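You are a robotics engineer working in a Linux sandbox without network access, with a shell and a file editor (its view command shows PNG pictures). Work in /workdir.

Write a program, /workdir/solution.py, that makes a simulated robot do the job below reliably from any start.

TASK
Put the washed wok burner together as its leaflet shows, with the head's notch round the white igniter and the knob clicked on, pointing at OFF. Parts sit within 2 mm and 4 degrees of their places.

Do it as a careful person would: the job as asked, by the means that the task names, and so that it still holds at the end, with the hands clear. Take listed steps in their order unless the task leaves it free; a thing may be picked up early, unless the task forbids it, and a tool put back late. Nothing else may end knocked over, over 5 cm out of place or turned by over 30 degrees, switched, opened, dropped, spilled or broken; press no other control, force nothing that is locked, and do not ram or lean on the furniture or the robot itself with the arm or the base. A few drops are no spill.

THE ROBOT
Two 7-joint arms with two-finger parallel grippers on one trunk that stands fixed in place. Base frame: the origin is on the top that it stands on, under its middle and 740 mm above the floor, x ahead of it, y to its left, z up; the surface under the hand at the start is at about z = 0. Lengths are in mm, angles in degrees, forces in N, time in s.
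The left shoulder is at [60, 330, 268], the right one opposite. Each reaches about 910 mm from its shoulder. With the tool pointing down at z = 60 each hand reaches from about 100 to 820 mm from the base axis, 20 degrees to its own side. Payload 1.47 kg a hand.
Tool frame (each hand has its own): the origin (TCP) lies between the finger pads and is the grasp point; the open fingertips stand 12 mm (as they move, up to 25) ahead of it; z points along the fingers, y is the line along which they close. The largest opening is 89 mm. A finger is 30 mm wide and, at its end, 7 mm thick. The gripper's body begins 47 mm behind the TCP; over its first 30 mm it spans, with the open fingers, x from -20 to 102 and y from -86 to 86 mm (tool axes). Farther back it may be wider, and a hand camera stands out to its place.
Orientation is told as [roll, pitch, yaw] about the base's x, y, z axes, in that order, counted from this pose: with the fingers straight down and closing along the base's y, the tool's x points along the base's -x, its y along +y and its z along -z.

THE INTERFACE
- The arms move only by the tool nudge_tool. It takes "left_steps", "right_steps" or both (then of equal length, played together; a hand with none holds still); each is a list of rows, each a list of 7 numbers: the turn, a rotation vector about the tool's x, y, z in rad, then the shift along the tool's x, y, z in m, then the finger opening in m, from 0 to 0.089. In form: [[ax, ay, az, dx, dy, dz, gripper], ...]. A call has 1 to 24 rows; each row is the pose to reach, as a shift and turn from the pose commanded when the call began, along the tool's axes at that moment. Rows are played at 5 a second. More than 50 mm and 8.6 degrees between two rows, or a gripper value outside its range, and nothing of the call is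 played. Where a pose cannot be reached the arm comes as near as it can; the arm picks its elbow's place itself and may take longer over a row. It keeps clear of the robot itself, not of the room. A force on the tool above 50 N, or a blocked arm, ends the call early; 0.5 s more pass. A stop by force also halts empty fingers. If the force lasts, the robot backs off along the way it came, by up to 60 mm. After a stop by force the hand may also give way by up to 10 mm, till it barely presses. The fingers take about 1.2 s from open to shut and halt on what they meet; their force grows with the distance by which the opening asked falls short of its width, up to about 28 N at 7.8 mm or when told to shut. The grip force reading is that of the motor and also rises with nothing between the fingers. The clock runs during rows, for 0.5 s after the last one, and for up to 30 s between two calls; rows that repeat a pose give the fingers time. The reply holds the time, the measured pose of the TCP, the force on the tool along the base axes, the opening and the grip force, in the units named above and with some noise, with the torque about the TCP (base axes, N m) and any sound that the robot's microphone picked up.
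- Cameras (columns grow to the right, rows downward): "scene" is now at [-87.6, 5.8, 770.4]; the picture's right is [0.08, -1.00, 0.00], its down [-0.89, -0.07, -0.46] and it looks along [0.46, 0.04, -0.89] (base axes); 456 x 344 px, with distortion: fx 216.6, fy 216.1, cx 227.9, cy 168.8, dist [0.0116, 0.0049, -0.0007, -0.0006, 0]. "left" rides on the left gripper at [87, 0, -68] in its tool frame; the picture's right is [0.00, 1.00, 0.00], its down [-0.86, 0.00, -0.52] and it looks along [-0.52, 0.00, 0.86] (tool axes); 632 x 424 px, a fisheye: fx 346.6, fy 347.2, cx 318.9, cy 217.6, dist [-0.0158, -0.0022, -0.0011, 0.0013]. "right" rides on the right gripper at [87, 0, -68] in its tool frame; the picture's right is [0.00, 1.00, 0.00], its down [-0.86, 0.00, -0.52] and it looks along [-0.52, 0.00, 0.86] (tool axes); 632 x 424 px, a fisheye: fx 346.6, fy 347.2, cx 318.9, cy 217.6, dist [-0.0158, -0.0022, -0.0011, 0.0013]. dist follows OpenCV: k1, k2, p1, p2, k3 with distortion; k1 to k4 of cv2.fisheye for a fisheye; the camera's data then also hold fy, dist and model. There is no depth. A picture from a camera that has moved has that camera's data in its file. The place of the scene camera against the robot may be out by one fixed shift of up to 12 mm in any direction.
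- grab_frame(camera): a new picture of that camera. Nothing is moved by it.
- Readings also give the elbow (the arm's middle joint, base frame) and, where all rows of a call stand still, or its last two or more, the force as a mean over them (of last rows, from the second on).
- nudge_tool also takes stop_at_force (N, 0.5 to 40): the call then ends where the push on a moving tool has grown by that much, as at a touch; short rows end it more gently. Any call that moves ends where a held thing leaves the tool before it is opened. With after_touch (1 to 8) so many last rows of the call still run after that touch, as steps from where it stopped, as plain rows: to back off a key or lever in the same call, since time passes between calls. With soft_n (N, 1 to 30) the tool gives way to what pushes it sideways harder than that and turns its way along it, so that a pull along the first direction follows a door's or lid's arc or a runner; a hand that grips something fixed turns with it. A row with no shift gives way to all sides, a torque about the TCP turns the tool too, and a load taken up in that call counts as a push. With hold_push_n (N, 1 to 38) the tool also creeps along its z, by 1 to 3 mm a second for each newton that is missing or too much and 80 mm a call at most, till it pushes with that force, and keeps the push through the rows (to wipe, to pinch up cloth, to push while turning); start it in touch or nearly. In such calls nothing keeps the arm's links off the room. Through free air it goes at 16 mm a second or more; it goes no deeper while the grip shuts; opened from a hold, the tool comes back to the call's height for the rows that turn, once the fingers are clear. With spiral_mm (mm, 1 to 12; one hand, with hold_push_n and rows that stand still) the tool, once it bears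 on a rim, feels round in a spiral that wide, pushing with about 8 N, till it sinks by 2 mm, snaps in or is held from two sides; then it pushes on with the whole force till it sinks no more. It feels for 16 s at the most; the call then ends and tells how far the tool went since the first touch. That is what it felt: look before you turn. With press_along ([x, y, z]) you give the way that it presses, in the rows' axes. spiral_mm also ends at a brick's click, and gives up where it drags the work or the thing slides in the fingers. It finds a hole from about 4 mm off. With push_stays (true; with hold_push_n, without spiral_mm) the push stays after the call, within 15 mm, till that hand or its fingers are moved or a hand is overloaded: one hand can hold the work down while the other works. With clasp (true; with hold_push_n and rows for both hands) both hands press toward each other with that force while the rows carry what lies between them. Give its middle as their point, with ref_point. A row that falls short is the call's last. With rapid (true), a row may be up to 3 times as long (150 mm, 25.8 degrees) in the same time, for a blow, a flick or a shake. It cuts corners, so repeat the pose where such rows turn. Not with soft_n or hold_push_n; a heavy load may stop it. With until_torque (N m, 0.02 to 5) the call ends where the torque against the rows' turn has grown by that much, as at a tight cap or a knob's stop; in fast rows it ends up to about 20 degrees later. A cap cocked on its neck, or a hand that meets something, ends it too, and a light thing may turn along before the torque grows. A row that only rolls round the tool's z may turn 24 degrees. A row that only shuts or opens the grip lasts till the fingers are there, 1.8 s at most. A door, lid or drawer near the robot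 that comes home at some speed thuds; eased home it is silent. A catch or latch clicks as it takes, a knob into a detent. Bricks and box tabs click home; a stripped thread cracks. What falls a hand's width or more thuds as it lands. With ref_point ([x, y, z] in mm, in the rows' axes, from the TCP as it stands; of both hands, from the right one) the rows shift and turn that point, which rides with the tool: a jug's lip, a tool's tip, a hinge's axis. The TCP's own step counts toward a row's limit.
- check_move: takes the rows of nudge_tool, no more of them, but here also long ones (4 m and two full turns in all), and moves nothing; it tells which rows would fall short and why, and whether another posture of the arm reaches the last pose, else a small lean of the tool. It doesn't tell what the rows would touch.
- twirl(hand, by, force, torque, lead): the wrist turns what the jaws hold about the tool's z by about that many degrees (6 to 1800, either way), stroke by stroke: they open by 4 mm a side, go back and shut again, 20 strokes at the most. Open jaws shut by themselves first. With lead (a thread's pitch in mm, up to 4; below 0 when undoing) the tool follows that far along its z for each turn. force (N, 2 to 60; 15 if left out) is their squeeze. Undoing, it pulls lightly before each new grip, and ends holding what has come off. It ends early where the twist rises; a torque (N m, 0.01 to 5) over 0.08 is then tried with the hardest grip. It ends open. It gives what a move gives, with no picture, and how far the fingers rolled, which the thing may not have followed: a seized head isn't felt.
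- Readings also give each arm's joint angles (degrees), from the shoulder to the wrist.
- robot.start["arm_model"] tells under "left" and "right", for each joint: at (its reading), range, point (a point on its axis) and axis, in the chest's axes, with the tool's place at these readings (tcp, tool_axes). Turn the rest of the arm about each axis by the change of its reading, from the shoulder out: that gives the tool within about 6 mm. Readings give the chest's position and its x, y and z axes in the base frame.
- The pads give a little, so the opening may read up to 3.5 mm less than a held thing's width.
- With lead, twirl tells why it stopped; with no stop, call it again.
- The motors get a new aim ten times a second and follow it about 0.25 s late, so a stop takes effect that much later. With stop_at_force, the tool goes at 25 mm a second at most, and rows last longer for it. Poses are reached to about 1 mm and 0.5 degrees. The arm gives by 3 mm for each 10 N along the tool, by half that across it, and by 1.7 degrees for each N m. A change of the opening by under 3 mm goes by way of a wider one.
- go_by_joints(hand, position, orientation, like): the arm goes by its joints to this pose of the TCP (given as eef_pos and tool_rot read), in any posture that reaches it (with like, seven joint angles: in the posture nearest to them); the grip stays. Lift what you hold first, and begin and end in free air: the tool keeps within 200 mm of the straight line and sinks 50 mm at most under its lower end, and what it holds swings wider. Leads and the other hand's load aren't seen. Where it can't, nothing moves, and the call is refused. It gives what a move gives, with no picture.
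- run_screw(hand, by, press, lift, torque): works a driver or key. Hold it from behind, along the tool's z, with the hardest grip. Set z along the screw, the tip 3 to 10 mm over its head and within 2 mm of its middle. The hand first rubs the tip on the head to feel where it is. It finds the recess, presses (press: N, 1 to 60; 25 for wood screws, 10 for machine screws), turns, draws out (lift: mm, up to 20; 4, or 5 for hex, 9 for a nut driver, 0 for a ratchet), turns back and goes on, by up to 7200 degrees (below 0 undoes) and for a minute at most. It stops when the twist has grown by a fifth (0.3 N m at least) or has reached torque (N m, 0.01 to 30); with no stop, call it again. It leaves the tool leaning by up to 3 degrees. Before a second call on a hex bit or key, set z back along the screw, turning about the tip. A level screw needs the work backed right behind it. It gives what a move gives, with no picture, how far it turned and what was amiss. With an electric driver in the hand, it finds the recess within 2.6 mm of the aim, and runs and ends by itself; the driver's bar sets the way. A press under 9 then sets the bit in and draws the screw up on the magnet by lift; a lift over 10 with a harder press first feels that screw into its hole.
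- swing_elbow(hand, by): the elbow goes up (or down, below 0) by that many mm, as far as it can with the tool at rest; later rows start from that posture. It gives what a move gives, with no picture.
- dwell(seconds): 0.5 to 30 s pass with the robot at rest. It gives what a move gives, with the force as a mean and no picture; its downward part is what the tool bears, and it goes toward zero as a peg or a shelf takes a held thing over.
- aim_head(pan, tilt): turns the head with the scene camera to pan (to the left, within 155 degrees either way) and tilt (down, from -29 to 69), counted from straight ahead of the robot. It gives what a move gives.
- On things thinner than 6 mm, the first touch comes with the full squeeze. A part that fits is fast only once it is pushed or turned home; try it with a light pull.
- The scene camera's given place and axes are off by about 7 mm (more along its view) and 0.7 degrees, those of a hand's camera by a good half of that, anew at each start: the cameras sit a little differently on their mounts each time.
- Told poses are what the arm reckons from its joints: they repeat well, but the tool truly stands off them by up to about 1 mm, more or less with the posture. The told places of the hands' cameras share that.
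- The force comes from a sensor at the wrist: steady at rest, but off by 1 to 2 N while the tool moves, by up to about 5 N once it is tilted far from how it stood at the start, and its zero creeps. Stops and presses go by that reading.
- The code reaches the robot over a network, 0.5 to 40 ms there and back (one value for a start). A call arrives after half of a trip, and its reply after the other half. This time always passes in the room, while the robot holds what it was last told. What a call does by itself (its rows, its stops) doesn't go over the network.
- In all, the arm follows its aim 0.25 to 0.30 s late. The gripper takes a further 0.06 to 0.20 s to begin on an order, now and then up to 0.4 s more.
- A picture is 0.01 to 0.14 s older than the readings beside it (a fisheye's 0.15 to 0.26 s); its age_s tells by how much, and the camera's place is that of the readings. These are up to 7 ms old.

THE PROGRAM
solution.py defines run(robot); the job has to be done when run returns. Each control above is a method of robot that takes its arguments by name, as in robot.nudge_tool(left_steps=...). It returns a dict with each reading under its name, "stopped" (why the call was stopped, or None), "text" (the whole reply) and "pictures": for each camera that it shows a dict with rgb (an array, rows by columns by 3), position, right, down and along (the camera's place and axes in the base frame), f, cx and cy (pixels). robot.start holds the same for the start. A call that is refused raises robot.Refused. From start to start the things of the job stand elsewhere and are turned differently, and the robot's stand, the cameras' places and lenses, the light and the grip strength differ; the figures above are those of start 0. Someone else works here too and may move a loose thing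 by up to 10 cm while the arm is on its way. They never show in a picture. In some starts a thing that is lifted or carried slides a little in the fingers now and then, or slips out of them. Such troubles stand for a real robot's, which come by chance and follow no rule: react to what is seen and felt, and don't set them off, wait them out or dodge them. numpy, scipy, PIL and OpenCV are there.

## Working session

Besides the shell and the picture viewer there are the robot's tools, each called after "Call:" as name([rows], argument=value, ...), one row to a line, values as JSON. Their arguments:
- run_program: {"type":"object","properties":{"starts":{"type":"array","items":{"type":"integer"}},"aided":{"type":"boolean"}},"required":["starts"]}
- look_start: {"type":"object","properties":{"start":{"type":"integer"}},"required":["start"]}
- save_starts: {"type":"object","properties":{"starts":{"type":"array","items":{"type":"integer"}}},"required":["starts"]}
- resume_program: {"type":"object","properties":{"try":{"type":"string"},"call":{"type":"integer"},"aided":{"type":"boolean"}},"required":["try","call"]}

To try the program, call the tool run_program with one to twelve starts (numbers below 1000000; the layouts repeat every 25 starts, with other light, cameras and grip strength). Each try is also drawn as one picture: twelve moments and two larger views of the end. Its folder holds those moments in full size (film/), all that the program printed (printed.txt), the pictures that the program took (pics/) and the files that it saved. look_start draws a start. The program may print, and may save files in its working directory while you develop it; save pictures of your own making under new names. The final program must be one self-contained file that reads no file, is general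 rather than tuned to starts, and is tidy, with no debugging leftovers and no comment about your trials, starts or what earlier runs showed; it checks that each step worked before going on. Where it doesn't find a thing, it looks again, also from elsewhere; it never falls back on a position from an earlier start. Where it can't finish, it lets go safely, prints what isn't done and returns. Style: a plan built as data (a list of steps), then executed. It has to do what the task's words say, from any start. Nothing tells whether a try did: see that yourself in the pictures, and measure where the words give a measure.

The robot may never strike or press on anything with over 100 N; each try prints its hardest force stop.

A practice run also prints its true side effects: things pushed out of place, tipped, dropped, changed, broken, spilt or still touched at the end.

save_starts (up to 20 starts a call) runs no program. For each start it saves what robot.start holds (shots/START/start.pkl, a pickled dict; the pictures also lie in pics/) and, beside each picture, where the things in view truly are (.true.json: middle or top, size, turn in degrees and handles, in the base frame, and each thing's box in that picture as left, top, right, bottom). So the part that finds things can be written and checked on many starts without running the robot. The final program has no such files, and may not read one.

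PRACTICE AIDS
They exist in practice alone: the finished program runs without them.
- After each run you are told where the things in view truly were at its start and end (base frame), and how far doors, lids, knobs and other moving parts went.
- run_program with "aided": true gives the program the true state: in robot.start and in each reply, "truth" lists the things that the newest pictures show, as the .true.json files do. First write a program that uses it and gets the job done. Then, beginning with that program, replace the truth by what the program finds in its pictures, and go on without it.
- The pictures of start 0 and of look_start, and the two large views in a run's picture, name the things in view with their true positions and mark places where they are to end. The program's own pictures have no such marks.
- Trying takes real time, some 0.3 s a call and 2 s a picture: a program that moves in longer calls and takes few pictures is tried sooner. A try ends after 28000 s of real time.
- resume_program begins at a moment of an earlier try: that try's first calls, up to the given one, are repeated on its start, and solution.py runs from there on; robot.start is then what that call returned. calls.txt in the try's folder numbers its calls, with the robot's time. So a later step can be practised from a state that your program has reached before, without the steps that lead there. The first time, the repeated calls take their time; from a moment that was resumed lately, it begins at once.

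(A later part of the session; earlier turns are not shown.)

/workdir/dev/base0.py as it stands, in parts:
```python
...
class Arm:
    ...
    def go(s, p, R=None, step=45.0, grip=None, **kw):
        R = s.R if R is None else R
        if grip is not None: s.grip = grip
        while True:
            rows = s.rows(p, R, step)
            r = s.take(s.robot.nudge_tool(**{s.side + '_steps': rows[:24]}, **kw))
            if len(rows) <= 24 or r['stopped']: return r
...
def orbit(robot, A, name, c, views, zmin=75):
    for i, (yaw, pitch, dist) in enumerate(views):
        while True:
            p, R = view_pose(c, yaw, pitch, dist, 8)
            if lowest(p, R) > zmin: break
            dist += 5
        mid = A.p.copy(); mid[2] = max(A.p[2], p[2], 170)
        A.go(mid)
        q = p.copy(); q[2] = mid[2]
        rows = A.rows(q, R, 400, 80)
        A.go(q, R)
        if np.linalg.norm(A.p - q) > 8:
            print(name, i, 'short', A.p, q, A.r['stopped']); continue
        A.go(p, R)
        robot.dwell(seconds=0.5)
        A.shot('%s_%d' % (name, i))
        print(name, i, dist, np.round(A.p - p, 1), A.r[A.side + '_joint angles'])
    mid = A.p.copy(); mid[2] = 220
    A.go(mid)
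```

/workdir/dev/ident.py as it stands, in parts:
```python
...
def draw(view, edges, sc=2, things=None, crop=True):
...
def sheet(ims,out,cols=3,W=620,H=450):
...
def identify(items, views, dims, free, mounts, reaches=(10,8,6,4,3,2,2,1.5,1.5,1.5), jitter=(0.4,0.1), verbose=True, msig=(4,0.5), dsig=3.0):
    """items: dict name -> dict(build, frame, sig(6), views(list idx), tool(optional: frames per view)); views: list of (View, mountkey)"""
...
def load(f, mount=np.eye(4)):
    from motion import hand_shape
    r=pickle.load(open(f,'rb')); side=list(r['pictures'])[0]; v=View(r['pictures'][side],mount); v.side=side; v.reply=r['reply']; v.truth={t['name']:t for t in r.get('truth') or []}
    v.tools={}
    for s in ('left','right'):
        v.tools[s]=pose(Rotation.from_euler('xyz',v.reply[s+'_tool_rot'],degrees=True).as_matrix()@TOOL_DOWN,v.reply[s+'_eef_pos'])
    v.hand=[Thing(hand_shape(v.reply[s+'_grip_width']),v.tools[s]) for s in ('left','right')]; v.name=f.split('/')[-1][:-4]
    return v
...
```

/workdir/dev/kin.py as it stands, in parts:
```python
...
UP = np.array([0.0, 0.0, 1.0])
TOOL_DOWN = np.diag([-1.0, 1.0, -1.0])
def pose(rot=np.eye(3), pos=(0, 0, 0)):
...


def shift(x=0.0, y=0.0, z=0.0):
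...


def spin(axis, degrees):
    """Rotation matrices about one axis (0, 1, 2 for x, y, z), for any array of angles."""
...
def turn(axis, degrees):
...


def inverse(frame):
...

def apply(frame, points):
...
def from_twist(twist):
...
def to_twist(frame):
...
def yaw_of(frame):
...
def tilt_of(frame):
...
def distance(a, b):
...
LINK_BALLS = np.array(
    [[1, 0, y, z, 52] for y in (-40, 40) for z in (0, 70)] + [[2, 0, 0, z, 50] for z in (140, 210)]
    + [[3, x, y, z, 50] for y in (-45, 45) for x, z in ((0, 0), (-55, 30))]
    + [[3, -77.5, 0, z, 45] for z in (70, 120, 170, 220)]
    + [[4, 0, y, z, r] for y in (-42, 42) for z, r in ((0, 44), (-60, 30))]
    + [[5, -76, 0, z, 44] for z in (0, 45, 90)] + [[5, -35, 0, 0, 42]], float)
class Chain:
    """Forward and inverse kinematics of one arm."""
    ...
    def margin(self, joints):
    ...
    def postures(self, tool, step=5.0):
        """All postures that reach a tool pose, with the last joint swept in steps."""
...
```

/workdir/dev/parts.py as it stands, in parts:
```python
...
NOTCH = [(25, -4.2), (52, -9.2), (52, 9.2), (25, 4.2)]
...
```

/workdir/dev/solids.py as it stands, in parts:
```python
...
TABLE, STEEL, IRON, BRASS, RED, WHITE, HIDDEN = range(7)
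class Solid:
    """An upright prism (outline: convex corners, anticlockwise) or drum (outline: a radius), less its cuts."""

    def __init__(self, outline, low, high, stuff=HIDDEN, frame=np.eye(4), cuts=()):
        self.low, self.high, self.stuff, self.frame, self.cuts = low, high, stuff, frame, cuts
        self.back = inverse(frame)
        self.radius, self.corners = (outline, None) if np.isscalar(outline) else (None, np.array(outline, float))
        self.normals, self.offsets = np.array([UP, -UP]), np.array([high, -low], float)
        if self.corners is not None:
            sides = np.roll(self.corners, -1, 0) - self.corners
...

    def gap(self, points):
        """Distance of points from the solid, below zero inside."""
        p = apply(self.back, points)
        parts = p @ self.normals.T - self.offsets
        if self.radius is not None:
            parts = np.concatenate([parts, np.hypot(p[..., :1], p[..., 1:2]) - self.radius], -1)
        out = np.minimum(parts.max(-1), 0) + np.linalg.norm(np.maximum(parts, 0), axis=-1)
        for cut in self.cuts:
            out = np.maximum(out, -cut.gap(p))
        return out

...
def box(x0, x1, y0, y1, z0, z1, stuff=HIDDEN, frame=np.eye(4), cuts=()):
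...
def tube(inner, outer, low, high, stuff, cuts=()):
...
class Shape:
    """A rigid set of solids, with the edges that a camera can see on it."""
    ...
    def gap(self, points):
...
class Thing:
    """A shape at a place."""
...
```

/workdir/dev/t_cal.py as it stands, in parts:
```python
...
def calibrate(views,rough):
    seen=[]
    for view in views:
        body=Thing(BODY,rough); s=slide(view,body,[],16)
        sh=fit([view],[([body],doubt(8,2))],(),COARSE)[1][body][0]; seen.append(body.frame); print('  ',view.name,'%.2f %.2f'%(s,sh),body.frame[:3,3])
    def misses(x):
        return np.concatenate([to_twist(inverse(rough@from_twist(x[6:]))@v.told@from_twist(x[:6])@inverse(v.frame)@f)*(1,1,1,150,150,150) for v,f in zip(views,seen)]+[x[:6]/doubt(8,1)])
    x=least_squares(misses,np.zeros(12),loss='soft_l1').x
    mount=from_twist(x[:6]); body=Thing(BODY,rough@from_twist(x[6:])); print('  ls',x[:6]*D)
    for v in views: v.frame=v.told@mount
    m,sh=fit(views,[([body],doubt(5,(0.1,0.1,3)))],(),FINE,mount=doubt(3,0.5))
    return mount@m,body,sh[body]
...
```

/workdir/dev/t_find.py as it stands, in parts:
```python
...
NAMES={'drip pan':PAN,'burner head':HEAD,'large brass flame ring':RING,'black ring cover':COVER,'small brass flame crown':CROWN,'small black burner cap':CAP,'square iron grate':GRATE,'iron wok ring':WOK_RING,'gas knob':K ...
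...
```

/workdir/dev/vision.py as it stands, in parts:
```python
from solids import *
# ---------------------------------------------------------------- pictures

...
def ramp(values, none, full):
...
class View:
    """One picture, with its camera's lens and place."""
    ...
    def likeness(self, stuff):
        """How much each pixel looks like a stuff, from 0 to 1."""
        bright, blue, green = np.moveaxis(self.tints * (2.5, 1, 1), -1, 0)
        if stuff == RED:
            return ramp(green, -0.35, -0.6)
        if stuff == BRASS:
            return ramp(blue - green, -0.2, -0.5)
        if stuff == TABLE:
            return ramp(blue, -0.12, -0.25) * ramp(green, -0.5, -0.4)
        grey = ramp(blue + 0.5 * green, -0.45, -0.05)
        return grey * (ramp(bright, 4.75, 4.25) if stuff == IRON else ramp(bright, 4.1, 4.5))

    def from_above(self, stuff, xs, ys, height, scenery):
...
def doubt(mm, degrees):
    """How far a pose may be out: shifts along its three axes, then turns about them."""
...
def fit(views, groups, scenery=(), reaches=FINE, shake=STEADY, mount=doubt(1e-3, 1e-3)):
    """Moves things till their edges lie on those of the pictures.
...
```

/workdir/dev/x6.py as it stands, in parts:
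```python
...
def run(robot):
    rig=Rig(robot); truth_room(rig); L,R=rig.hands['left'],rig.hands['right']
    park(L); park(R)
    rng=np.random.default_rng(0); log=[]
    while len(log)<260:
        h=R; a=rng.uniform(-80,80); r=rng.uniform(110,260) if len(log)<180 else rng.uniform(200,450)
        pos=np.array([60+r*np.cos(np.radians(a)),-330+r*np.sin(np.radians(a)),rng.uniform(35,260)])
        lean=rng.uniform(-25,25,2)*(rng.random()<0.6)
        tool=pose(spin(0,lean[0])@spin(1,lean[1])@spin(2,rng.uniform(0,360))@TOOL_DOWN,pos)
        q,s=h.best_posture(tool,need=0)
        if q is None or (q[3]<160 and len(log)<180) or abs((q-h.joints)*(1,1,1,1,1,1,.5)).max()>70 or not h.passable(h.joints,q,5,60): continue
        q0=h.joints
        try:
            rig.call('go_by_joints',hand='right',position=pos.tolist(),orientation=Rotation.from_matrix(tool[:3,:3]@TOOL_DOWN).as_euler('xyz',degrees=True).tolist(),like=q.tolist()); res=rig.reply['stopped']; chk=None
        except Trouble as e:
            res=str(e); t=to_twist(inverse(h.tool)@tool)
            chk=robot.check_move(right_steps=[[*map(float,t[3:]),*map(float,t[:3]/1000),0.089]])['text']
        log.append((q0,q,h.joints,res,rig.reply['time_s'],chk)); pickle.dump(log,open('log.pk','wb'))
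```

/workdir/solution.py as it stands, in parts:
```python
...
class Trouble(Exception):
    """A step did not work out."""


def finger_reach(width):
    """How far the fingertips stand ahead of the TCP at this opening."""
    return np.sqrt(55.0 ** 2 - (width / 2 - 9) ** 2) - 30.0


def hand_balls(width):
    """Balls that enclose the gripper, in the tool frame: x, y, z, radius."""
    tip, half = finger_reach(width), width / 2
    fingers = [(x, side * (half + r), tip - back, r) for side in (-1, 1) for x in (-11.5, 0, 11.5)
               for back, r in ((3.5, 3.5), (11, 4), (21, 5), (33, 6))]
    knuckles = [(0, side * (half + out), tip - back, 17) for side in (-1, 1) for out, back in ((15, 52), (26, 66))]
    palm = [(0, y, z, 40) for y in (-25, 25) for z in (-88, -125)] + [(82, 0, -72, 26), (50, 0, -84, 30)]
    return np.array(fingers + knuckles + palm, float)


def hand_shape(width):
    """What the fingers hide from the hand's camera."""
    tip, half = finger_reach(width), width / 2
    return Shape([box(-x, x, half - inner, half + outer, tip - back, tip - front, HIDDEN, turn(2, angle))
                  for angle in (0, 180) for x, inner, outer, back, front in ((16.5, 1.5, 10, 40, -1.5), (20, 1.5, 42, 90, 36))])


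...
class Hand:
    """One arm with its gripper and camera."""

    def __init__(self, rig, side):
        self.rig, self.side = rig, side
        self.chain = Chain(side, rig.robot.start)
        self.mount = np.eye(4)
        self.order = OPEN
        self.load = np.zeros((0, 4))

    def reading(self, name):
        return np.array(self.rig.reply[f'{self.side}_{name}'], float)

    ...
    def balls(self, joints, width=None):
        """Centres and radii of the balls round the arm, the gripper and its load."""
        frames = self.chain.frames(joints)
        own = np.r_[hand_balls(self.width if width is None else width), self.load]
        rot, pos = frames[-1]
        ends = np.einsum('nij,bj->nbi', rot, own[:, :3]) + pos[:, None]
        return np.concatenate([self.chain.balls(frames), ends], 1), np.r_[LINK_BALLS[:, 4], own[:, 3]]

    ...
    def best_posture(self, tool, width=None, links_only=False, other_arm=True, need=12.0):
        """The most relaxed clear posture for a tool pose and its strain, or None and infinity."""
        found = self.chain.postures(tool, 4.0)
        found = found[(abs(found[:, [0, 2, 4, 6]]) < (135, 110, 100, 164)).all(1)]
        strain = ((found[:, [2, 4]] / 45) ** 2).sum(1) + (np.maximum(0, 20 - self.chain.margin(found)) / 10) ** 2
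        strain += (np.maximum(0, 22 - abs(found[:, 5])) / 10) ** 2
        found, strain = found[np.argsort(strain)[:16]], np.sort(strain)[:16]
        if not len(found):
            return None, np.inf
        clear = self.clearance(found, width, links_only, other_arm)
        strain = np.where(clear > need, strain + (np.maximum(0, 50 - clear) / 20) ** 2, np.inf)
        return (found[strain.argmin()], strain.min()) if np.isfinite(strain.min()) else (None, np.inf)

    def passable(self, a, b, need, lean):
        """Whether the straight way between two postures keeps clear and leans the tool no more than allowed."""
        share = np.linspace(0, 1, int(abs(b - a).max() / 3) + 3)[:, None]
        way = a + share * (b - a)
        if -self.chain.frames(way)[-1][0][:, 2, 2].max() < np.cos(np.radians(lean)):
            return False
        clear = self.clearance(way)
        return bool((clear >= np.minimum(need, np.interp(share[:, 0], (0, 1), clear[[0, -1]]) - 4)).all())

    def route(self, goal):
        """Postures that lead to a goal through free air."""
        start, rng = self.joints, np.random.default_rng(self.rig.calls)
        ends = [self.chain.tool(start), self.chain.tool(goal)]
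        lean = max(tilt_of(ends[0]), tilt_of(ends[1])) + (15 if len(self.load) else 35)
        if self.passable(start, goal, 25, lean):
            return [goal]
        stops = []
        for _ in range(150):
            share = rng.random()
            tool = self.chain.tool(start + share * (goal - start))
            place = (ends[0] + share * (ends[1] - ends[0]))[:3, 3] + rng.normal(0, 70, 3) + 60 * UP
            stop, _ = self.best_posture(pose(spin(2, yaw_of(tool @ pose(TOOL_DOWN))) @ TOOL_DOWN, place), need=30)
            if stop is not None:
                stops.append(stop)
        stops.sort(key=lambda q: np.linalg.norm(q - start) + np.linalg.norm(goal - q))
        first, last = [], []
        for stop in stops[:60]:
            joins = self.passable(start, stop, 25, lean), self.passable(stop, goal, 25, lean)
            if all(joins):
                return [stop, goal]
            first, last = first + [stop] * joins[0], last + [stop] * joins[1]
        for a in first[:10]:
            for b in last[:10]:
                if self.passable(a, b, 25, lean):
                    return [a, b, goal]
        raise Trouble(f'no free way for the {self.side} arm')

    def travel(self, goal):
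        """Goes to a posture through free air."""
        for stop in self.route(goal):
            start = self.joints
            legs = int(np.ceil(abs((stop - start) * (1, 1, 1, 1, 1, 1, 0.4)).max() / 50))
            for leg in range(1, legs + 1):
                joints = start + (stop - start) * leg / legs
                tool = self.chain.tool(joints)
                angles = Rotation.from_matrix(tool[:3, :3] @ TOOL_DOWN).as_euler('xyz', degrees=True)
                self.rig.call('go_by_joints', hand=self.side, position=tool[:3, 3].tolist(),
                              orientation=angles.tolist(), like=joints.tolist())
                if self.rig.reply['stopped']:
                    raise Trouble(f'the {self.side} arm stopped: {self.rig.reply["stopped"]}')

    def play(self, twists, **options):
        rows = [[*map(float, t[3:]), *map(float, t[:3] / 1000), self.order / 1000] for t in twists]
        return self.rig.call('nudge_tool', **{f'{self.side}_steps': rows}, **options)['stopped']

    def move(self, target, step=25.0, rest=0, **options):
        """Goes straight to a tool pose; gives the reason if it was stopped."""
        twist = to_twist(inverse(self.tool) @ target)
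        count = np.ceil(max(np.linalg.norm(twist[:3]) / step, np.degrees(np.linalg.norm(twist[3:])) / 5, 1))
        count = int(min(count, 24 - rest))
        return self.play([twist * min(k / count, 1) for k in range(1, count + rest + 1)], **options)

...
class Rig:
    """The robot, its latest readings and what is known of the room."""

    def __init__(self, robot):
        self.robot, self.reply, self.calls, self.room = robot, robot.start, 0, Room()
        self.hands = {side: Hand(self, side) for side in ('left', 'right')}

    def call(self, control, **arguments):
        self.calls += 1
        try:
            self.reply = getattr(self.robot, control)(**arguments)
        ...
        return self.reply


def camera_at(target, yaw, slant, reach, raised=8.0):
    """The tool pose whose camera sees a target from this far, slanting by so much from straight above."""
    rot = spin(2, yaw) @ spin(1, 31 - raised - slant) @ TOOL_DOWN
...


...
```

```bash
cd /workdir && python3 dev/t_find.py 005_start17 'cap*' 'crown*' 'grate*' 'head*' 'knob*' 'ring*'
```

```text
cap_l_0
   black burner cap  0.2 0.4 0.88@3 sh=0.84 [ 0.4  1.1 -2.2] yaw 0.0 tilt 13.6/0 | 0.35@213 sh=0.49 
cap_l_1
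   black burner cap  0.2 0.4 0.93@7 sh=0.85 [ 0.2  1.5 -0.8] yaw 0.0 tilt 0.9/0 | 0.42@219 sh=0.54 
cap_l_2
   black burner cap  0.3 0.4 0.87@2 sh=0.84 [ 0.5  0.5 -1. ] yaw 0.0 tilt 0.7/0 | 0.35@352 sh=0.61 
crown_l_1
   brass flame crown 0.2 0.4 0.53@10 sh=0.65 [-0.2  4.7 -2.5] yaw 0.0 tilt 17.4/19 | 0.39@195 sh=0.51 
grate_l_0
   square grate      0.7 0.6 0.65@1 sh=0.88 [ 0.6  1.5 -0.6] yaw 0.2 tilt 2.1/2 | 0.28@21
grate_l_1
   square grate      0.6 1.1 0.62@1 sh=0.87 [ 0.6  1.2 -0.5] yaw 0.1 tilt 2.2/2 | 0.34@48 sh=0.20 
grate_l_2
   square grate      0.6 0.5 0.63@1 sh=0.87 [ 0.3  1.4 -0.7] yaw 0.1 tilt 2.3/2 | 0.29@72
grate_l_4
   square grate      0.5 1.1 0.60@3 sh=0.86 [ 0.6  1.4 -0.2] yaw 0.2 tilt 2.2/2 | 0.36@27 sh=0.26 
head_r_0
   burner head       0.2 2.1 0.82@4 sh=0.80 [1.  1.7 0.9] yaw -1.6 tilt 21.7/0 | 0.34@144 sh=0.11 
head_r_2
   burner head       0.2 1.9 0.75@8 sh=0.69 [0.4 2.5 0.2] yaw -0.5 tilt 0.2/0 | 0.68@140 sh=0.09 
head_r_3
   burner head       0.2 1.8 0.67@16 sh=0.59  | 0.58@148 sh=0.17 
knob_r_0
   gas knob          0.2 0.5 0.75@3 sh=0.63 [ 1.3  1.7 -3.6] yaw -171.0 tilt 16.8/0
knob_r_1
   gas knob          0.2 1.0 0.63@11 sh=0.64 [0.8 1.2 0.1] yaw -0.4 tilt 0.5/0 | 0.45@266 sh=0.45 
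knob_r_2
   gas knob          0.2 1.0 0.56@5 sh=0.60 [ 0.7  1.  -0.3] yaw -0.5 tilt 1.3/0 | 0.47@178 sh=0.21 
knob_r_3
   gas knob          0.2 1.0 0.48@7 sh=0.65 [-0.3  1.3 -0.5] yaw 0.8 tilt 1.1/0 | 0.36@41 sh=0.30 
ring_l_1
   brass flame ring  0.2 0.2 0.88@6 sh=0.83 [ 0.3  1.1 -0.7] yaw 0.0 tilt 0.3/0
   black ring cover  0.2 0.2 0.46@4 sh=0.81 [-0.2  1.3 -1.3] yaw 0.0 tilt 6.1/6 | 0.25@589
   wok ring          0.1 0.0 0.22@920 | 0.20@869
ring_l_2
   brass flame ring  0.2 0.2 0.91@1 sh=0.83 [ 0.8  0.9 -1.5] yaw 0.0 tilt 0.4/0
   black ring cover  0.2 0.2 0.68@6 sh=0.85 [ 0.   1.5 -1.9] yaw 0.0 tilt 6.5/6 | 0.25@799
   wok ring          0.2 0.0 0.27@795 | 0.23@811
ring_l_3
   brass flame ring  0.2 0.2 0.75@4 sh=0.85 [-0.   1.2 -1.3] yaw 0.0 tilt 0.1/0 | 0.17@73
   black ring cover  0.2 0.2 0.64@7 sh=0.88 [-0.7  1.2 -1.5] yaw 0.0 tilt 6.2/6 | 0.23@330
   wok ring          0.1 0.0 0.21@800 | 0.21@778
```

```bash
cd /workdir && cat > dev/t_like.py <<'E'
from finding import *
from ident import load,sheet
import sys
ims=[]
for f in sys.argv[1:]:
    v=load(f); a=np.stack([v.likeness(STEEL),v.likeness(IRON),v.likeness(BRASS)],-1); 
    ims+=[np.uint8(v.rgb[::-1,::-1,::-1]),np.uint8(255*a[::-1,::-1]),np.uint8(255*np.stack([v.likeness(TABLE)]*2+[v.likeness(RED)],-1)[::-1,::-1])]
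sheet([np.ascontiguousarray(i) for i in ims],'pics/m.png',3,500,336)
E
python3 dev/t_like.py runs/009_start6/{survey_r_0,survey_l_0,pan8_hover0}.pkl
```

```text
(no output)
```

View /workdir/pics/m.png

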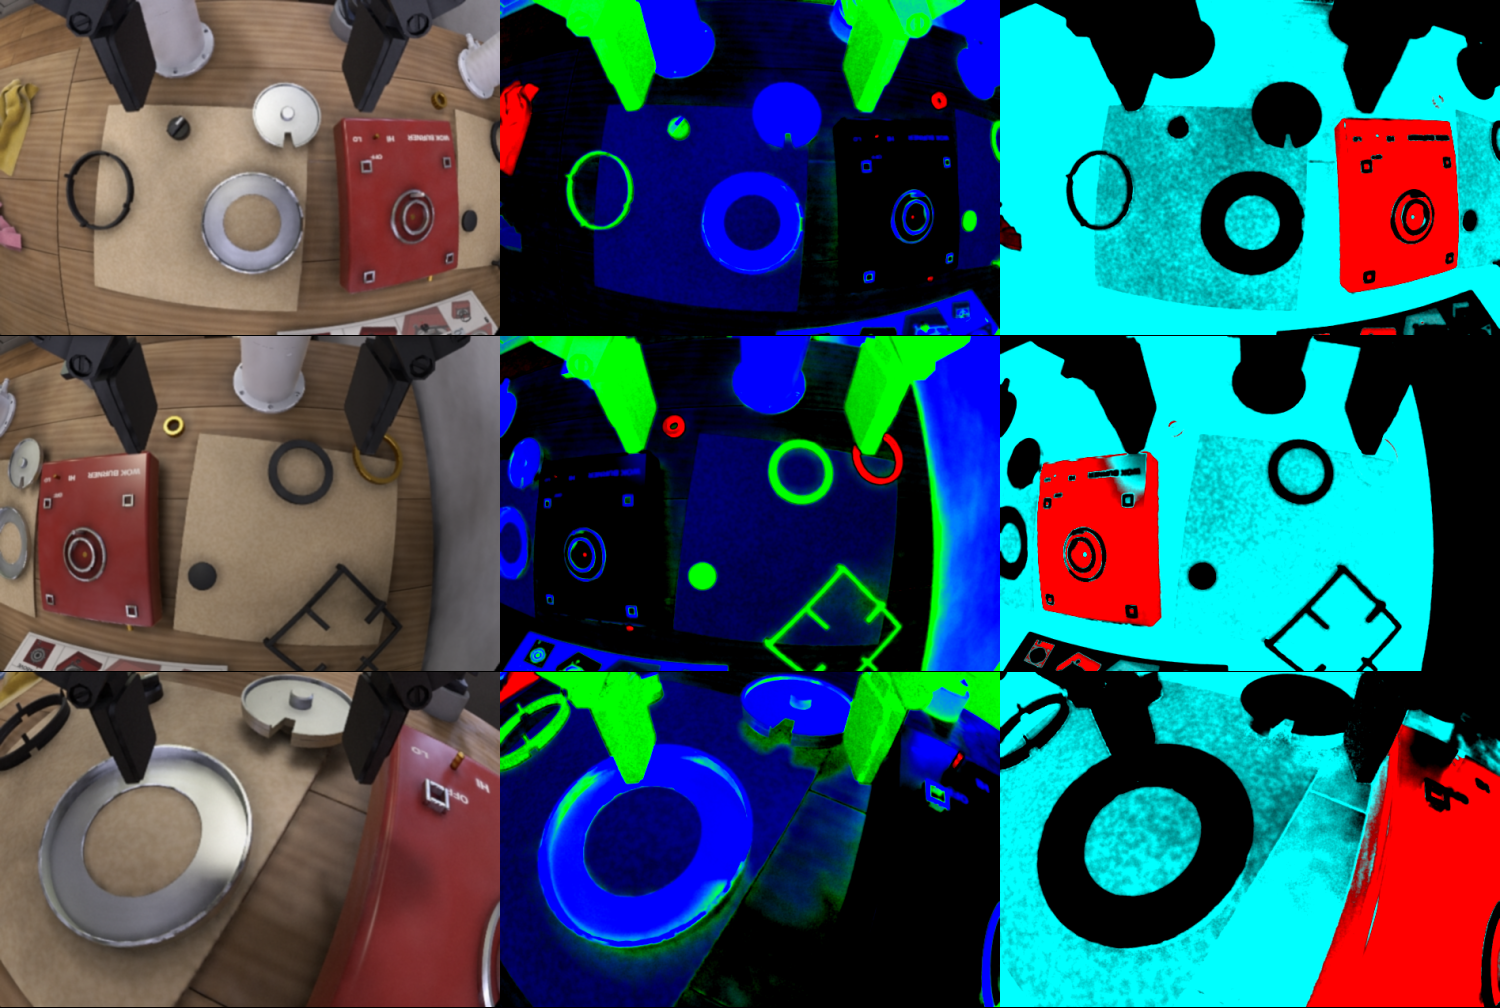

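```bash
cd /workdir && python3 - <<'E'
s=open('dev/solids.py').read()
s=s.replace('''    def gap(self, points):
        """Distance of points from the solid, below zero inside."""
        p = apply(self.back, points)
        parts = p @ self.normals.T - self.offsets
''','''    def gap(self, points, first_face=0):
        """Distance of points from the solid, below zero inside."""
        p = apply(self.back, points)
        parts = p @ self.normals[first_face:].T - self.offsets[first_face:]
''').replace("out = np.maximum(out, -cut.gap(p))","out = np.maximum(out, -cut.gap(p, 2))").replace("less its cuts.","less cuts right through it.")
open('dev/solids.py','w').write(s)
s=open('dev/vision.py').read()
s=s.replace("""            return ramp(blue, -0.12, -0.25) * ramp(green, -0.5, -0.4)
        grey = ramp(blue + 0.5 * green, -0.45, -0.05)
        return grey * (ramp(bright, 4.75, 4.25) if stuff == IRON else ramp(bright, 4.1, 4.5))
""","""            return ramp(blue + 0.5 * green, -0.22, -0.34) * ramp(green, -0.55, -0.45)
        if stuff == IRON:
            return ramp(blue + 0.5 * green, -0.5, -0.15) * ramp(bright, 4.75, 4.25)
        return ramp(blue + 0.5 * green, -0.45, 0.08) * ramp(bright, 4.0, 4.4)
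""")
open('dev/vision.py','w').write(s)
s=open('dev/t_cal.py').read()
s=s.replace("+[x[:6]/doubt(8,1)])","+[x[:6]/doubt(8,1),x[8:11]*(3,500,500)])").replace("doubt(5,(0.1,0.1,3))","doubt((5,5,0.2),(0.1,0.1,3))")
open('dev/t_cal.py','w').write(s)
E
python3 dev/t_cal.py 009_start6 006_start6 005_start17 | grep -v '^  '
cat > dev/id4.py <<'E'
from finding import *
from ident import *
from t_find import NAMES
import glob
def cover(d): return [tube(d['ci'],d['co'],d['cl'],d['ch'],IRON),tube(d['cli'],d['co'],0,d['cl'],IRON)]
def cap(d): return [Solid(d['po'],d['pl'],d['ph'],IRON),tube(d['pli'],d['po'],0,d['pl'],IRON)]
def crown(d): return [tube(d['wi'],d['wo'],0,d['wh'],BRASS)]
def ring(d): return [tube(d['ri'],d['ro'],0,d['rh'],BRASS)]
def head(d): return [Solid(d['hs'],0,d['h0'],STEEL),Solid(d['ho'],d['h0'],d['h1'],STEEL,cuts=[Solid(NOTCH,d['h0'],d['h1'])]),tube(d['hi'],d['ho'],d['h1'],d['h2'],STEEL,[NOTCH]),Solid(d['hb'],d['h1'],d['h3'],STEEL)]
J={'cover':(cover,'black ring cover',dict(ci=38,co=51.4,cl=6,ch=9.6,cli=48.5),'cover16'),'cap':(cap,'small black burner cap',dict(po=21.4,pl=5,ph=9.8,pli=18.5),'cap22'),
'crown':(crown,'small brass flame crown',dict(wi=11,wo=16.9,wh=15.5),'crown23'),'ring':(ring,'large brass flame ring',dict(ri=38.6,ro=46.9,rh=12.3),'ring22'),
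'head':(head,'burner head',dict(hs=20.6,h0=14,ho=50.6,h1=21.7,hi=48.4,h2=27.2,hb=9.7,h3=33),'head11')}
ims=[]
for k,(build,n,dims,tag) in J.items():
    views=[]; items={}; mounts={}; p=NAMES[n]
    for run,pats in (('009_start6',['hover0','lifted','under_?_0','seat_?_0','seat_?_1']),('006_start6',['hover0','lifted','under_?_0','under_?_1'])):
        M=pickle.load(open(f'runs/{run}/cal.pk','rb'))
        for pat in pats:
            for f in glob.glob(f'runs/{run}/{tag}_{pat}.pkl'):
                v=load(f); mk=v.side[0]+run; mounts[mk]=M[v.side[0]]; v.frame=v.told@mounts[mk]; t=v.truth[n]
                if t['tilt']>2 or (k=='head' and 'seat' in pat): continue
                fr=shift(*t['centre'][:2],t['centre'][2]-t['size'][2]/2)@turn(2,t['yaw']-90)
                th=Thing(p.shape,fr); fit([v],[([th],doubt(2,(1.5,1.5,1)))],(),(6,4,3,2))
                flat='hover' in pat or 'seat' in pat
                if flat: th.frame=shift(*th.frame[:2,3],t['foot_top_z'][0])@turn(2,yaw_of(th.frame))
                items[v.name+run[:3]]=dict(build=build,frame=th.frame,sig=[1,1,0.5 if flat else 1]+[0.1 if flat else 1]*2+[1],views=[len(views)],spacing=1.2); views.append((v,mk))
    print(k); E=identify(items,views,dims,list(dims),mounts,reaches=(3,2,2,1.5,1.5,1.5),jitter=(0.3,0.08),msig=(0.2,0.05),dsig=1.5)
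    ims+=[draw(v,E,3) for v,_ in views if 'under' in v.name and v.name[-1]=='0' or 'lifted' in v.name][-2:]
sheet(ims,'pics/m.png',4,390,320)
E
python3 dev/id4.py | grep -v -e ^mount -e ^jitter
```

```text
009_start6 l [ 1.72  2.01 -2.49 -0.13  0.12  0.24] [-1.58 -0.87 -0.05 -0.03  0.02 -0.04] [0.81 0.79 0.72 0.75] 1.2s
009_start6 r [ 0.79 -0.57 -1.93  0.08  0.06  0.03] [-1.92 -0.57 -0.01 -0.02  0.04 -0.09] [0.8  0.78 0.73 0.74] 1.2s
006_start6 l [ 1.53  2.1  -2.3  -0.12  0.16  0.12] [-1.44 -0.84 -0.1  -0.05  0.01  0.1 ] [0.8  0.79 0.72 0.75 0.72] 1.5s
006_start6 r [ 0.59 -0.57 -1.92  0.07  0.1  -0.06] [-1.87 -0.61  0.04 -0.02  0.03  0.04] [0.8  0.77 0.75 0.75 0.72] 1.5s
005_start17 l [ 4.01 -0.52 -6.5  -0.26 -0.56  0.44] [-0.18  0.55 -0.07 -0.03 -0.14 -0.58] [0.77 0.78 0.74 0.77 0.74 0.7 ] 1.7s
005_start17 r [ 0.56 -4.06 -1.47 -0.12  0.02  0.  ] [ 0.23  1.28 -0.02  0.06 -0.12 -0.48] [0.79 0.78 0.73 0.74 0.77 0.73 0.65] 1.9s
cover
ci=38.07(0.08), co=51.32(0.10), cl=6.55(0.08), ch=9.22(0.10), cli=50.04(0.33) bias 0.23
cover16_hover0009 [225.73 374.44   9.12] yaw -10.0 tilt 0.0 good 0.83 n 657
cover16_lifted009 [225.98 373.54  58.44] yaw -9.0 tilt 0.2 good 0.81 n 401
cover16_seat_l_0009 [359.71  40.67  84.02] yaw 2.0 tilt 0.0 good 0.67 n 613
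cover16_seat_l_1009 [359.73  41.65  83.92] yaw 2.0 tilt 0.0 good 0.74 n 688
cover16_hover0006 [225.77 374.28   8.89] yaw -10.0 tilt 0.0 good 0.82 n 656
cover16_lifted006 [226.72 374.36  60.04] yaw -10.0 tilt 0.8 good 0.79 n 396
cover16_under_r_0006 [361.59  44.34 231.16] yaw 2.0 tilt 0.6 good 0.89 n 367
cover16_under_r_1006 [361.37  44.32 231.49] yaw 2.0 tilt 0.3 good 0.86 n 459
cap
po=21.47(0.08), pl=5.00(1.50), ph=9.07(0.22), pli=18.50(1.50) bias -0.14
cap22_hover0009 [385.8  224.01   8.86] yaw 97.0 tilt 0.0 good 0.97 n 167
cap22_lifted009 [385.28 223.65  58.51] yaw 97.0 tilt 0.6 good 0.97 n 116
cap22_hover0006 [385.72 224.19   8.82] yaw 97.0 tilt 0.0 good 0.98 n 167
cap22_lifted006 [384.79 224.86  58.41] yaw 96.0 tilt 0.2 good 0.97 n 117
cap22_under_r_0006 [361.91  44.74 230.31] yaw 121.0 tilt 0.4 good 1.00 n 37
cap22_under_r_1006 [362.25  43.74 230.74] yaw 121.0 tilt 0.8 good 0.68 n 106
crown
wi=10.95(0.08), wo=16.78(0.07), wh=15.57(0.18) bias 0.16
crown23_hover0009 [147.21 169.66  -0.08] yaw -63.0 tilt 0.0 good 0.82 n 215
crown23_lifted009 [146.46 170.61  50.22] yaw -62.0 tilt 0.6 good 0.76 n 164
crown23_under_l_0009 [363.26  44.25 200.6 ] yaw 153.0 tilt 0.7 good 0.64 n 39
crown23_seat_r_0009 [360.26  43.15  77.18] yaw 153.0 tilt 0.0 good 0.54 n 212
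crown23_seat_r_1009 [359.74  43.74  76.82] yaw 153.0 tilt 0.0 good 0.39 n 210
ring
ri=38.69(0.08), ro=46.85(0.10), rh=12.27(0.08) bias 0.08
ring22_hover0009 [197.57 511.75   8.94] yaw 19.0 tilt 0.0 good 0.85 n 637
ring22_seat_l_0009 [361.35  42.54  77.32] yaw -86.0 tilt 0.0 good 0.74 n 580
ring22_seat_l_1009 [361.43  42.87  76.81] yaw -86.0 tilt 0.1 good 0.65 n 651
ring22_hover0006 [197.56 511.43   8.88] yaw 19.0 tilt 0.1 good 0.85 n 636
ring22_lifted006 [197.31 511.6   60.33] yaw 18.0 tilt 1.0 good 0.78 n 376
ring22_under_r_0006 [362.1   45.81 230.83] yaw -89.0 tilt 0.3 good 0.98 n 333
ring22_under_r_1006 [361.64  46.5  230.59] yaw -89.0 tilt 0.1 good 0.62 n 379
head
hs=20.45(0.84), h0=14.15(0.48), ho=50.79(0.18), h1=21.42(0.46), hi=48.51(0.17), h2=27.52(0.44), hb=9.57(0.14), h3=32.35(0.49) bias 0.01
head11_hover0009 [ 201.37 -148.6     9.26] yaw 0.1 tilt 0.0 good 0.81 n 802
head11_lifted009 [ 200.84 -149.25   57.77] yaw -0.3 tilt 0.5 good 0.69 n 566
head11_hover0006 [ 201.18 -148.36    9.1 ] yaw 0.1 tilt 0.0 good 0.79 n 818
head11_lifted006 [ 202.08 -147.68   59.16] yaw 0.1 tilt 0.7 good 0.66 n 579
head11_under_l_0006 [362.45  46.17 229.61] yaw 2.0 tilt 0.4 good 0.16 n 229
head11_under_l_1006 [363.03  44.53 229.39] yaw 2.0 tilt 0.8 good 0.41 n 296
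```

View /workdir/pics/m.png

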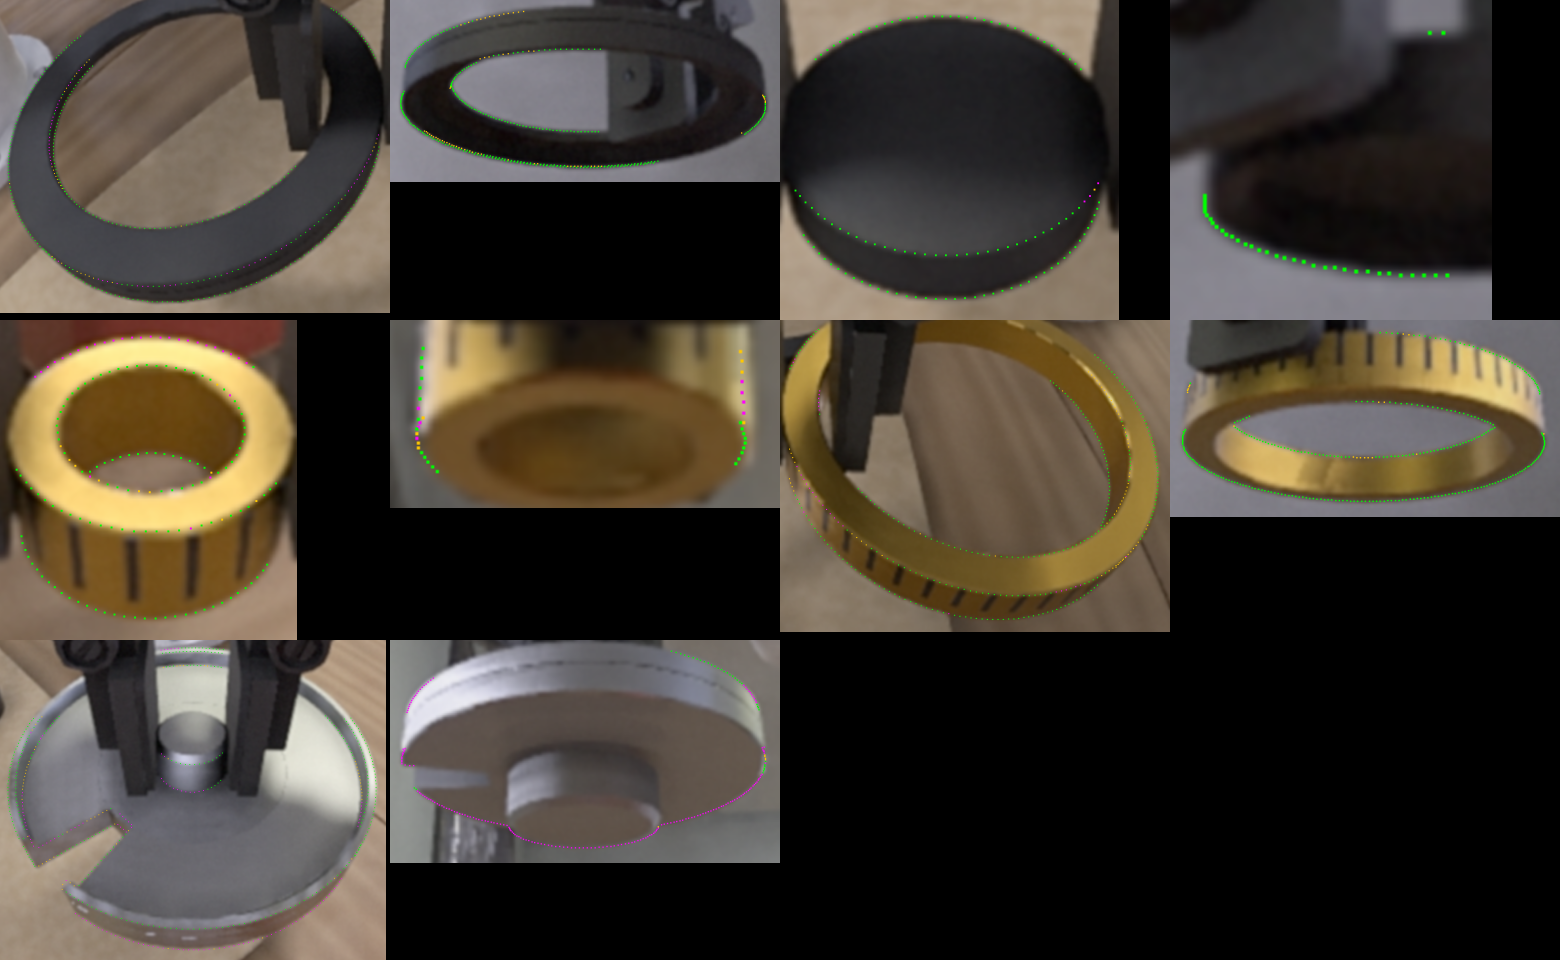

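```bash
cd /workdir && cp dev/motion.py dev/motion_old.py && cat > dev/motion.py <<'E'
from vision import *
# ---------------------------------------------------------------- moving

OPEN = 89.0
CLUTTER_HEIGHT = 64.0
CAMERA = pose(np.array([[0, 1, 0], [-0.8563, 0, -0.5165], [-0.5165, 0, 0.8563]]).T, (87, 0, -68))


class Trouble(Exception):
    """A step did not work out."""


def finger_reach(width):
    """How far the fingertips stand ahead of the TCP at this opening."""
    return np.sqrt(55.0 ** 2 - (width / 2 - 9) ** 2) - 30.0


def hand_balls(width):
    """Balls that enclose the gripper, in the tool frame: x, y, z, radius."""
    tip, half = finger_reach(width), width / 2
    fingers = [(x, side * (half + r), tip - back, r) for side in (-1, 1) for x in (-11.5, 0, 11.5)
               for back, r in ((3.5, 3.5), (11, 4), (21, 5), (33, 6))]
    knuckles = [(0, side * (half + out), tip - back, 17) for side in (-1, 1) for out, back in ((15, 52), (26, 66))]
    palm = [(0, y, z, 40) for y in (-25, 25) for z in (-88, -125)] + [(82, 0, -72, 26), (50, 0, -84, 30)]
    return np.array(fingers + knuckles + palm, float)


def hand_gap(things, tool, widths):
    """The least distance of the gripper, at any of these openings, from the table and from some things."""
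    corners = [(x, side * (width / 2 + out), finger_reach(width), 0) for width in widths
               for x in (-15, -7.5, 0, 7.5, 15) for side in (-1, 1) for out in (0, 3.5, 7)]
    balls = np.concatenate([corners] + [hand_balls(width) for width in widths])
    centres = apply(tool, balls[:, :3])
    near = [thing.gap(centres) for thing in things if distance(thing.frame, tool) < 280]
    return (np.min([centres[:, 2]] + near, 0) - balls[:, 3]).min()


def hand_shape(width):
    """What the fingers hide from the hand's camera."""
    tip, half = finger_reach(width), width / 2
    return Shape([box(-x, x, half - inner, half + outer, tip - back, tip - front, HIDDEN, turn(2, angle))
                  for angle in (0, 180) for x, inner, outer, back, front in ((16.5, 1.5, 10, 40, -1.5), (20, 1.5, 42, 90, 36))])


def gap_to_rod(points, a, b, radius):
    a, way = np.asarray(a, float), np.subtract(b, a)
    share = np.clip((points - a) @ way / (way @ way), 0, 1)
    return np.linalg.norm(points - a - share[..., None] * way, axis=-1) - radius


def camera_at(target, yaw, slant, reach, raised=8.0):
    """The tool pose whose camera sees a target from this far, slanting by so much from straight above."""
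    rot = spin(2, yaw) @ spin(1, 31 - raised - slant) @ TOOL_DOWN
    sight = spin(2, yaw) @ spin(1, -slant) @ -UP
    return pose(rot, np.asarray(target) - reach * sight - rot @ CAMERA[:3, 3])


class Room:
    """What the arms have to keep clear of: the walls, whatever lies on the table, and what stands taller."""

    def __init__(self):
        self.left_wall, self.back_wall = 510.0, 720.0
        self.tall = {}

    def gap(self, points, low):
        """Distance of points from the room; with low, from the bare table instead of what may lie on it."""
        walls = np.minimum(self.left_wall - points[..., 1], self.back_wall - points[..., 0])
        return np.min([points[..., 2] - ~low * CLUTTER_HEIGHT, walls] + [t.gap(points) for t in self.tall.values()], 0)


class Hand:
    """One arm with its gripper and camera."""

    def __init__(self, rig, side):
        self.rig, self.side = rig, side
        self.chain = Chain(side, rig.robot.start)
        self.mount = np.eye(4)          # the camera's error of place
        self.aim = self.tool            # the pose last commanded
        self.order = OPEN
        self.load = np.zeros((0, 4))    # balls round what it holds
        self.parked = False

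    def reading(self, name):
        return np.array(self.rig.reply[f'{self.side}_{name}'], float)

    @property
    def tool(self):
        rot = Rotation.from_euler('xyz', self.reading('tool_rot'), degrees=True).as_matrix()
        return pose(rot @ TOOL_DOWN, self.reading('eef_pos'))

    @property
    def joints(self):
        return self.reading('joint angles')

    @property
    def width(self):
        return float(self.reading('grip_width'))

    @property
    def other(self):
        return self.rig.hands['left' if self.side == 'right' else 'right']

    def bearing(self, point):
        """The tool's yaw at which the last joint is in the middle of its range over a point."""
        x, y = np.asarray(point)[:2] - self.chain.shoulder[:2]
        return 180 + np.degrees(np.arctan2(y, x))

    def balls(self, joints, width=None):
        """Centres and radii of the balls round the arm, the gripper and its load."""
        frames = self.chain.frames(joints)
        own = np.r_[hand_balls(self.width if width is None else width), self.load]
        rot, pos = frames[-1]
        ends = np.einsum('nij,bj->nbi', rot, own[:, :3]) + pos[:, None]
        return np.concatenate([self.chain.balls(frames), ends], 1), np.r_[LINK_BALLS[:, 4], own[:, 3]]

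    def clearance(self, joints, width=None, working=False, other_arm=False):
        """For each posture, its least distance from the room and the robot; a working hand may be among the things."""
        centres, radii = self.balls(joints, width)
        links = np.r_[LINK_BALLS[:, 0], np.full(len(radii) - len(LINK_BALLS), 7)]
        gaps = self.rig.room.gap(centres, working & (links == 7))
        if working:
            gaps[:, links == 7] = self.rig.room.left_wall - centres[:, links == 7, 1] + 6
        gaps = np.minimum(gaps, gap_to_rod(centres, (10, 0, 0), (-40, 0, 700), 35))
        for hand in self.rig.hands.values():
            column = gap_to_rod(centres, hand.chain.shoulder * (1, 1, 0), hand.chain.shoulder, 45)
            gaps = np.minimum(gaps, np.where((links > 3) | (hand is not self), column, np.inf))
        inner, outer = links < 3, links > 3
        folded = np.linalg.norm(centres[:, outer, None] - centres[:, None, inner], axis=-1) - radii[inner]
        gaps[:, outer] = np.minimum(gaps[:, outer], folded.min(-1) - 5)
        if other_arm:
            places, sizes = self.other.balls(self.other.joints)
            apart = np.linalg.norm(centres[:, :, None] - places[0, sizes > 10], axis=-1) - sizes[sizes > 10]
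            gaps = np.minimum(gaps, apart.min(-1) - 10)
        return (gaps - radii).min(1)

    def best_posture(self, tool, width=None, working=False, need=12.0):
        """The most relaxed clear posture for a tool pose and its strain, or None and infinity."""
        found = self.chain.postures(tool, 4.0)
        found = found[(abs(found[:, [0, 2, 4, 6]]) < (135, 110, 100, 164)).all(1)]
        strain = ((found[:, [2, 4]] / 45) ** 2).sum(1) + (found[:, 6] / 150) ** 4
        strain += (np.maximum(0, 14 - self.chain.margin(found)) / 7) ** 2 + (np.maximum(0, 22 - abs(found[:, 5])) / 10) ** 2
        found, strain = found[np.argsort(strain)[:12]], np.sort(strain)[:12]
        if not len(found):
            return None, np.inf
        clear = self.clearance(found, width, working)
        strain = np.where(clear > need, strain + (np.maximum(0, 35 - clear) / 20) ** 2, np.inf)
        return (found[strain.argmin()], strain.min()) if np.isfinite(strain.min()) else (None, np.inf)

    def passable(self, a, b, lean):
        """Whether the straight way between two postures keeps clear and leans the tool no more than allowed."""
        share = np.linspace(0, 1, int(abs(b - a).max() / 3) + 3)[:, None]
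        way = a + share * (b - a)
        if -self.chain.frames(way)[-1][0][:, 2, 2].max() < np.cos(np.radians(lean)):
            return False
        clear = self.clearance(way, other_arm=True)
        return bool((clear >= np.minimum(15, np.interp(share[:, 0], (0, 1), clear[[0, -1]]) - 5)).all())

    def route(self, goal, direct):
        """Postures that lead to a goal through free air."""
        start, rng = self.joints, np.random.default_rng(self.rig.calls)
        ends = [self.chain.tool(start), self.chain.tool(goal)]
        lean = max(tilt_of(ends[0]), tilt_of(ends[1])) + (15 if len(self.load) else 35)
        if direct and self.passable(start, goal, lean):
            return [goal]
        first, last = [], []
        for tries in range(240):
            share, scatter = rng.random(), 12 + tries / 2
            tool = self.chain.tool(start + share * (goal - start))
            place = (ends[0] + share * (ends[1] - ends[0]))[:3, 3] + scatter * (rng.normal(0, 1, 3) + UP)
            stop, _ = self.best_posture(pose(spin(2, yaw_of(tool @ pose(TOOL_DOWN))) @ TOOL_DOWN, place), need=20)
            if stop is not None:
                joins = self.passable(start, stop, lean), self.passable(stop, goal, lean)
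                if all(joins):
                    return [stop, goal]
                first, last = first + [stop] * joins[0], last + [stop] * joins[1]
        for a in first[:12]:
            for b in last[:12]:
                if self.passable(a, b, lean):
                    return [a, b, goal]
        raise Trouble(f'there is no free way for the {self.side} arm')

    def follow(self, route):
        """Goes through some postures in short legs; tells whether the robot took them all."""
        for stop in route:
            start = self.joints
            legs = int(np.ceil(abs((stop - start) * (1, 1, 1, 1, 1, 1, 0.4)).max() / 55))
            for leg in range(1, legs + 1):
                joints = start + (stop - start) * leg / legs
                tool = self.chain.tool(joints)
                angles = Rotation.from_matrix(tool[:3, :3] @ TOOL_DOWN).as_euler('xyz', degrees=True)
                try:
                    stopped = self.rig.call('go_by_joints', hand=self.side, position=tool[:3, 3].tolist(),
                                            orientation=angles.tolist(), like=joints.tolist())
                except self.rig.robot.Refused:
                    return False
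                self.aim, self.parked = self.tool if stopped else tool, False
                if stopped:
                    raise Trouble(f'the {self.side} arm stopped on its way: {stopped}')
        return True

    def travel(self, goal):
        """Goes to a posture through free air."""
        if goal is None:
            raise Trouble(f'the {self.side} arm does not reach')
        if not any(self.follow(self.route(goal, direct)) for direct in (True, False, False)):
            raise Trouble(f'the {self.side} arm finds no way')

    def park(self):
        """Goes up and out of the other arm's way."""
        if not self.parked:
            self.travel(self.best_posture(pose(spin(2, 180) @ TOOL_DOWN, self.chain.shoulder + (270, 0, 200)))[0])
            self.parked = True

    def play(self, twists, **options):
        rows = [[*map(float, t[3:]), *map(float, t[:3] / 1000), self.order / 1000] for t in twists]
        try:
            return self.rig.call('nudge_tool', **{f'{self.side}_steps': rows}, **options)
        except self.rig.robot.Refused as refusal:
            raise Trouble(f'a move was refused: {refusal}') from None

    def move(self, target, step=20.0, **options):
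        """Goes straight to a tool pose; gives the reason if it was stopped."""
        twist = to_twist(inverse(self.aim) @ target)
        count = int(np.clip(np.ceil(max(np.linalg.norm(twist[:3]) / step, np.degrees(np.linalg.norm(twist[3:])) / 4)), 1, 24))
        stopped = self.play([twist * k / count for k in range(1, count + 1)], **options)
        gone = apply(inverse(self.aim), self.tool[:3, 3]) @ twist[:3] / (twist[:3] @ twist[:3] + 1e-6)
        self.aim = self.aim @ from_twist(twist * (np.clip(gone, 0, 1) if stopped else 1))
        if distance(self.aim, self.tool) > 12:
            self.aim = self.tool
        return stopped

    def rise(self, height):
        """Goes straight up till the fingertips and the load are at least this high."""
        lowest = min(apply(self.tool, b[:3])[2] - b[3] for b in np.r_[hand_balls(self.width), self.load])
        if lowest < height:
            self.move(shift(z=height - lowest) @ self.aim, step=12)

    def grip(self, width):
        self.order = float(np.clip(width, 0, OPEN))
        self.play([np.zeros(6)] * 2)

    def look(self):
        self.rig.call('dwell', seconds=0.5)
        view = View(self.rig.robot.grab_frame(camera=self.side)['pictures'][self.side], self.mount)
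        view.hand = [Thing(hand_shape(self.width), self.tool)]
        return view


class Rig:
    """The robot, its latest readings and what is known of the room."""

    def __init__(self, robot):
        self.robot, self.reply, self.calls, self.room = robot, robot.start, 0, Room()
        self.hands = {side: Hand(self, side) for side in ('left', 'right')}

    def call(self, control, **arguments):
        """Works a control and keeps its readings; gives the reason if it was stopped."""
        self.calls += 1
        self.reply = getattr(self.robot, control)(**arguments)
        return self.reply['stopped']
E
python3 - <<'E'
import json
for i in range(20):
    T={}
    for c in ('scene','left','right'):
        for t in json.load(open(f'/workdir/shots/{i}/pics/000_{c}.true.json'))['things']: T[t['name']]=t
    l=T['wok burner leaflet']; b=T['wok burner body']; print(i,l['centre'],l['yaw'],b['centre'],b['yaw'],end=' | ')
E
```

```text
0 [642.0, 40.0, 133.0] -90.0 [331.0, 40.0, 44.0] -90.0 | 1 [642.0, 90.0, 133.0] -90.0 [343.0, 94.0, 44.0] -90.0 | 2 [592.0, -10.0, 133.0] -90.0 [299.0, -4.0, 44.0] -90.0 | 3 [641.0, -1.0, 133.0] -88.0 [294.0, 33.0, 44.0] -86.0 | 4 [643.0, 197.0, 133.0] -89.0 [302.0, 184.0, 44.0] -87.0 | 5 [646.0, 54.0, 133.0] -91.0 [345.0, 92.0, 44.0] -91.0 | 6 [640.0, 52.0, 133.0] -89.0 [344.0, 44.0, 44.0] -88.0 | 7 [642.0, -4.0, 133.0] -88.0 [277.0, -61.0, 44.0] -91.0 | 8 [651.0, 26.0, 133.0] -90.0 [304.0, 31.0, 44.0] -92.0 | 9 [637.0, 51.0, 133.0] -91.0 [347.0, 133.0, 44.0] -89.0 | 10 [645.0, 85.0, 133.0] -89.0 [364.0, 44.0, 44.0] -88.0 | 11 [637.0, 110.0, 133.0] -90.0 [310.0, 81.0, 44.0] -92.0 | 12 [643.0, 88.0, 133.0] -92.0 [331.0, 90.0, 44.0] -90.0 | 13 [647.0, 51.0, 133.0] -89.0 [356.0, 50.0, 44.0] -92.0 | 14 [646.0, -3.0, 133.0] -90.0 [318.0, -54.0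, 44.0] -94.0 | 15 [644.0, 193.0, 133.0] -90.0 [328.0, 126.0, 44.0] -89.0 | 16 [643.0, 128.0, 133.0] -89.0 [315.0, 126.0, 44.0] -91.0 | 17 [648.0, 57.0, 133.0] -90.0 [299.0, 30.0, 44.0] -90.0 | 18 [644.0, 168.0, 133.0] -90.0 [337.0, 139.0, 44.0] -88.0 | 19 [642.0, 140.0, 133.0] -90.0 [332.0, 140.0, 44.0] -90.0 | 
```

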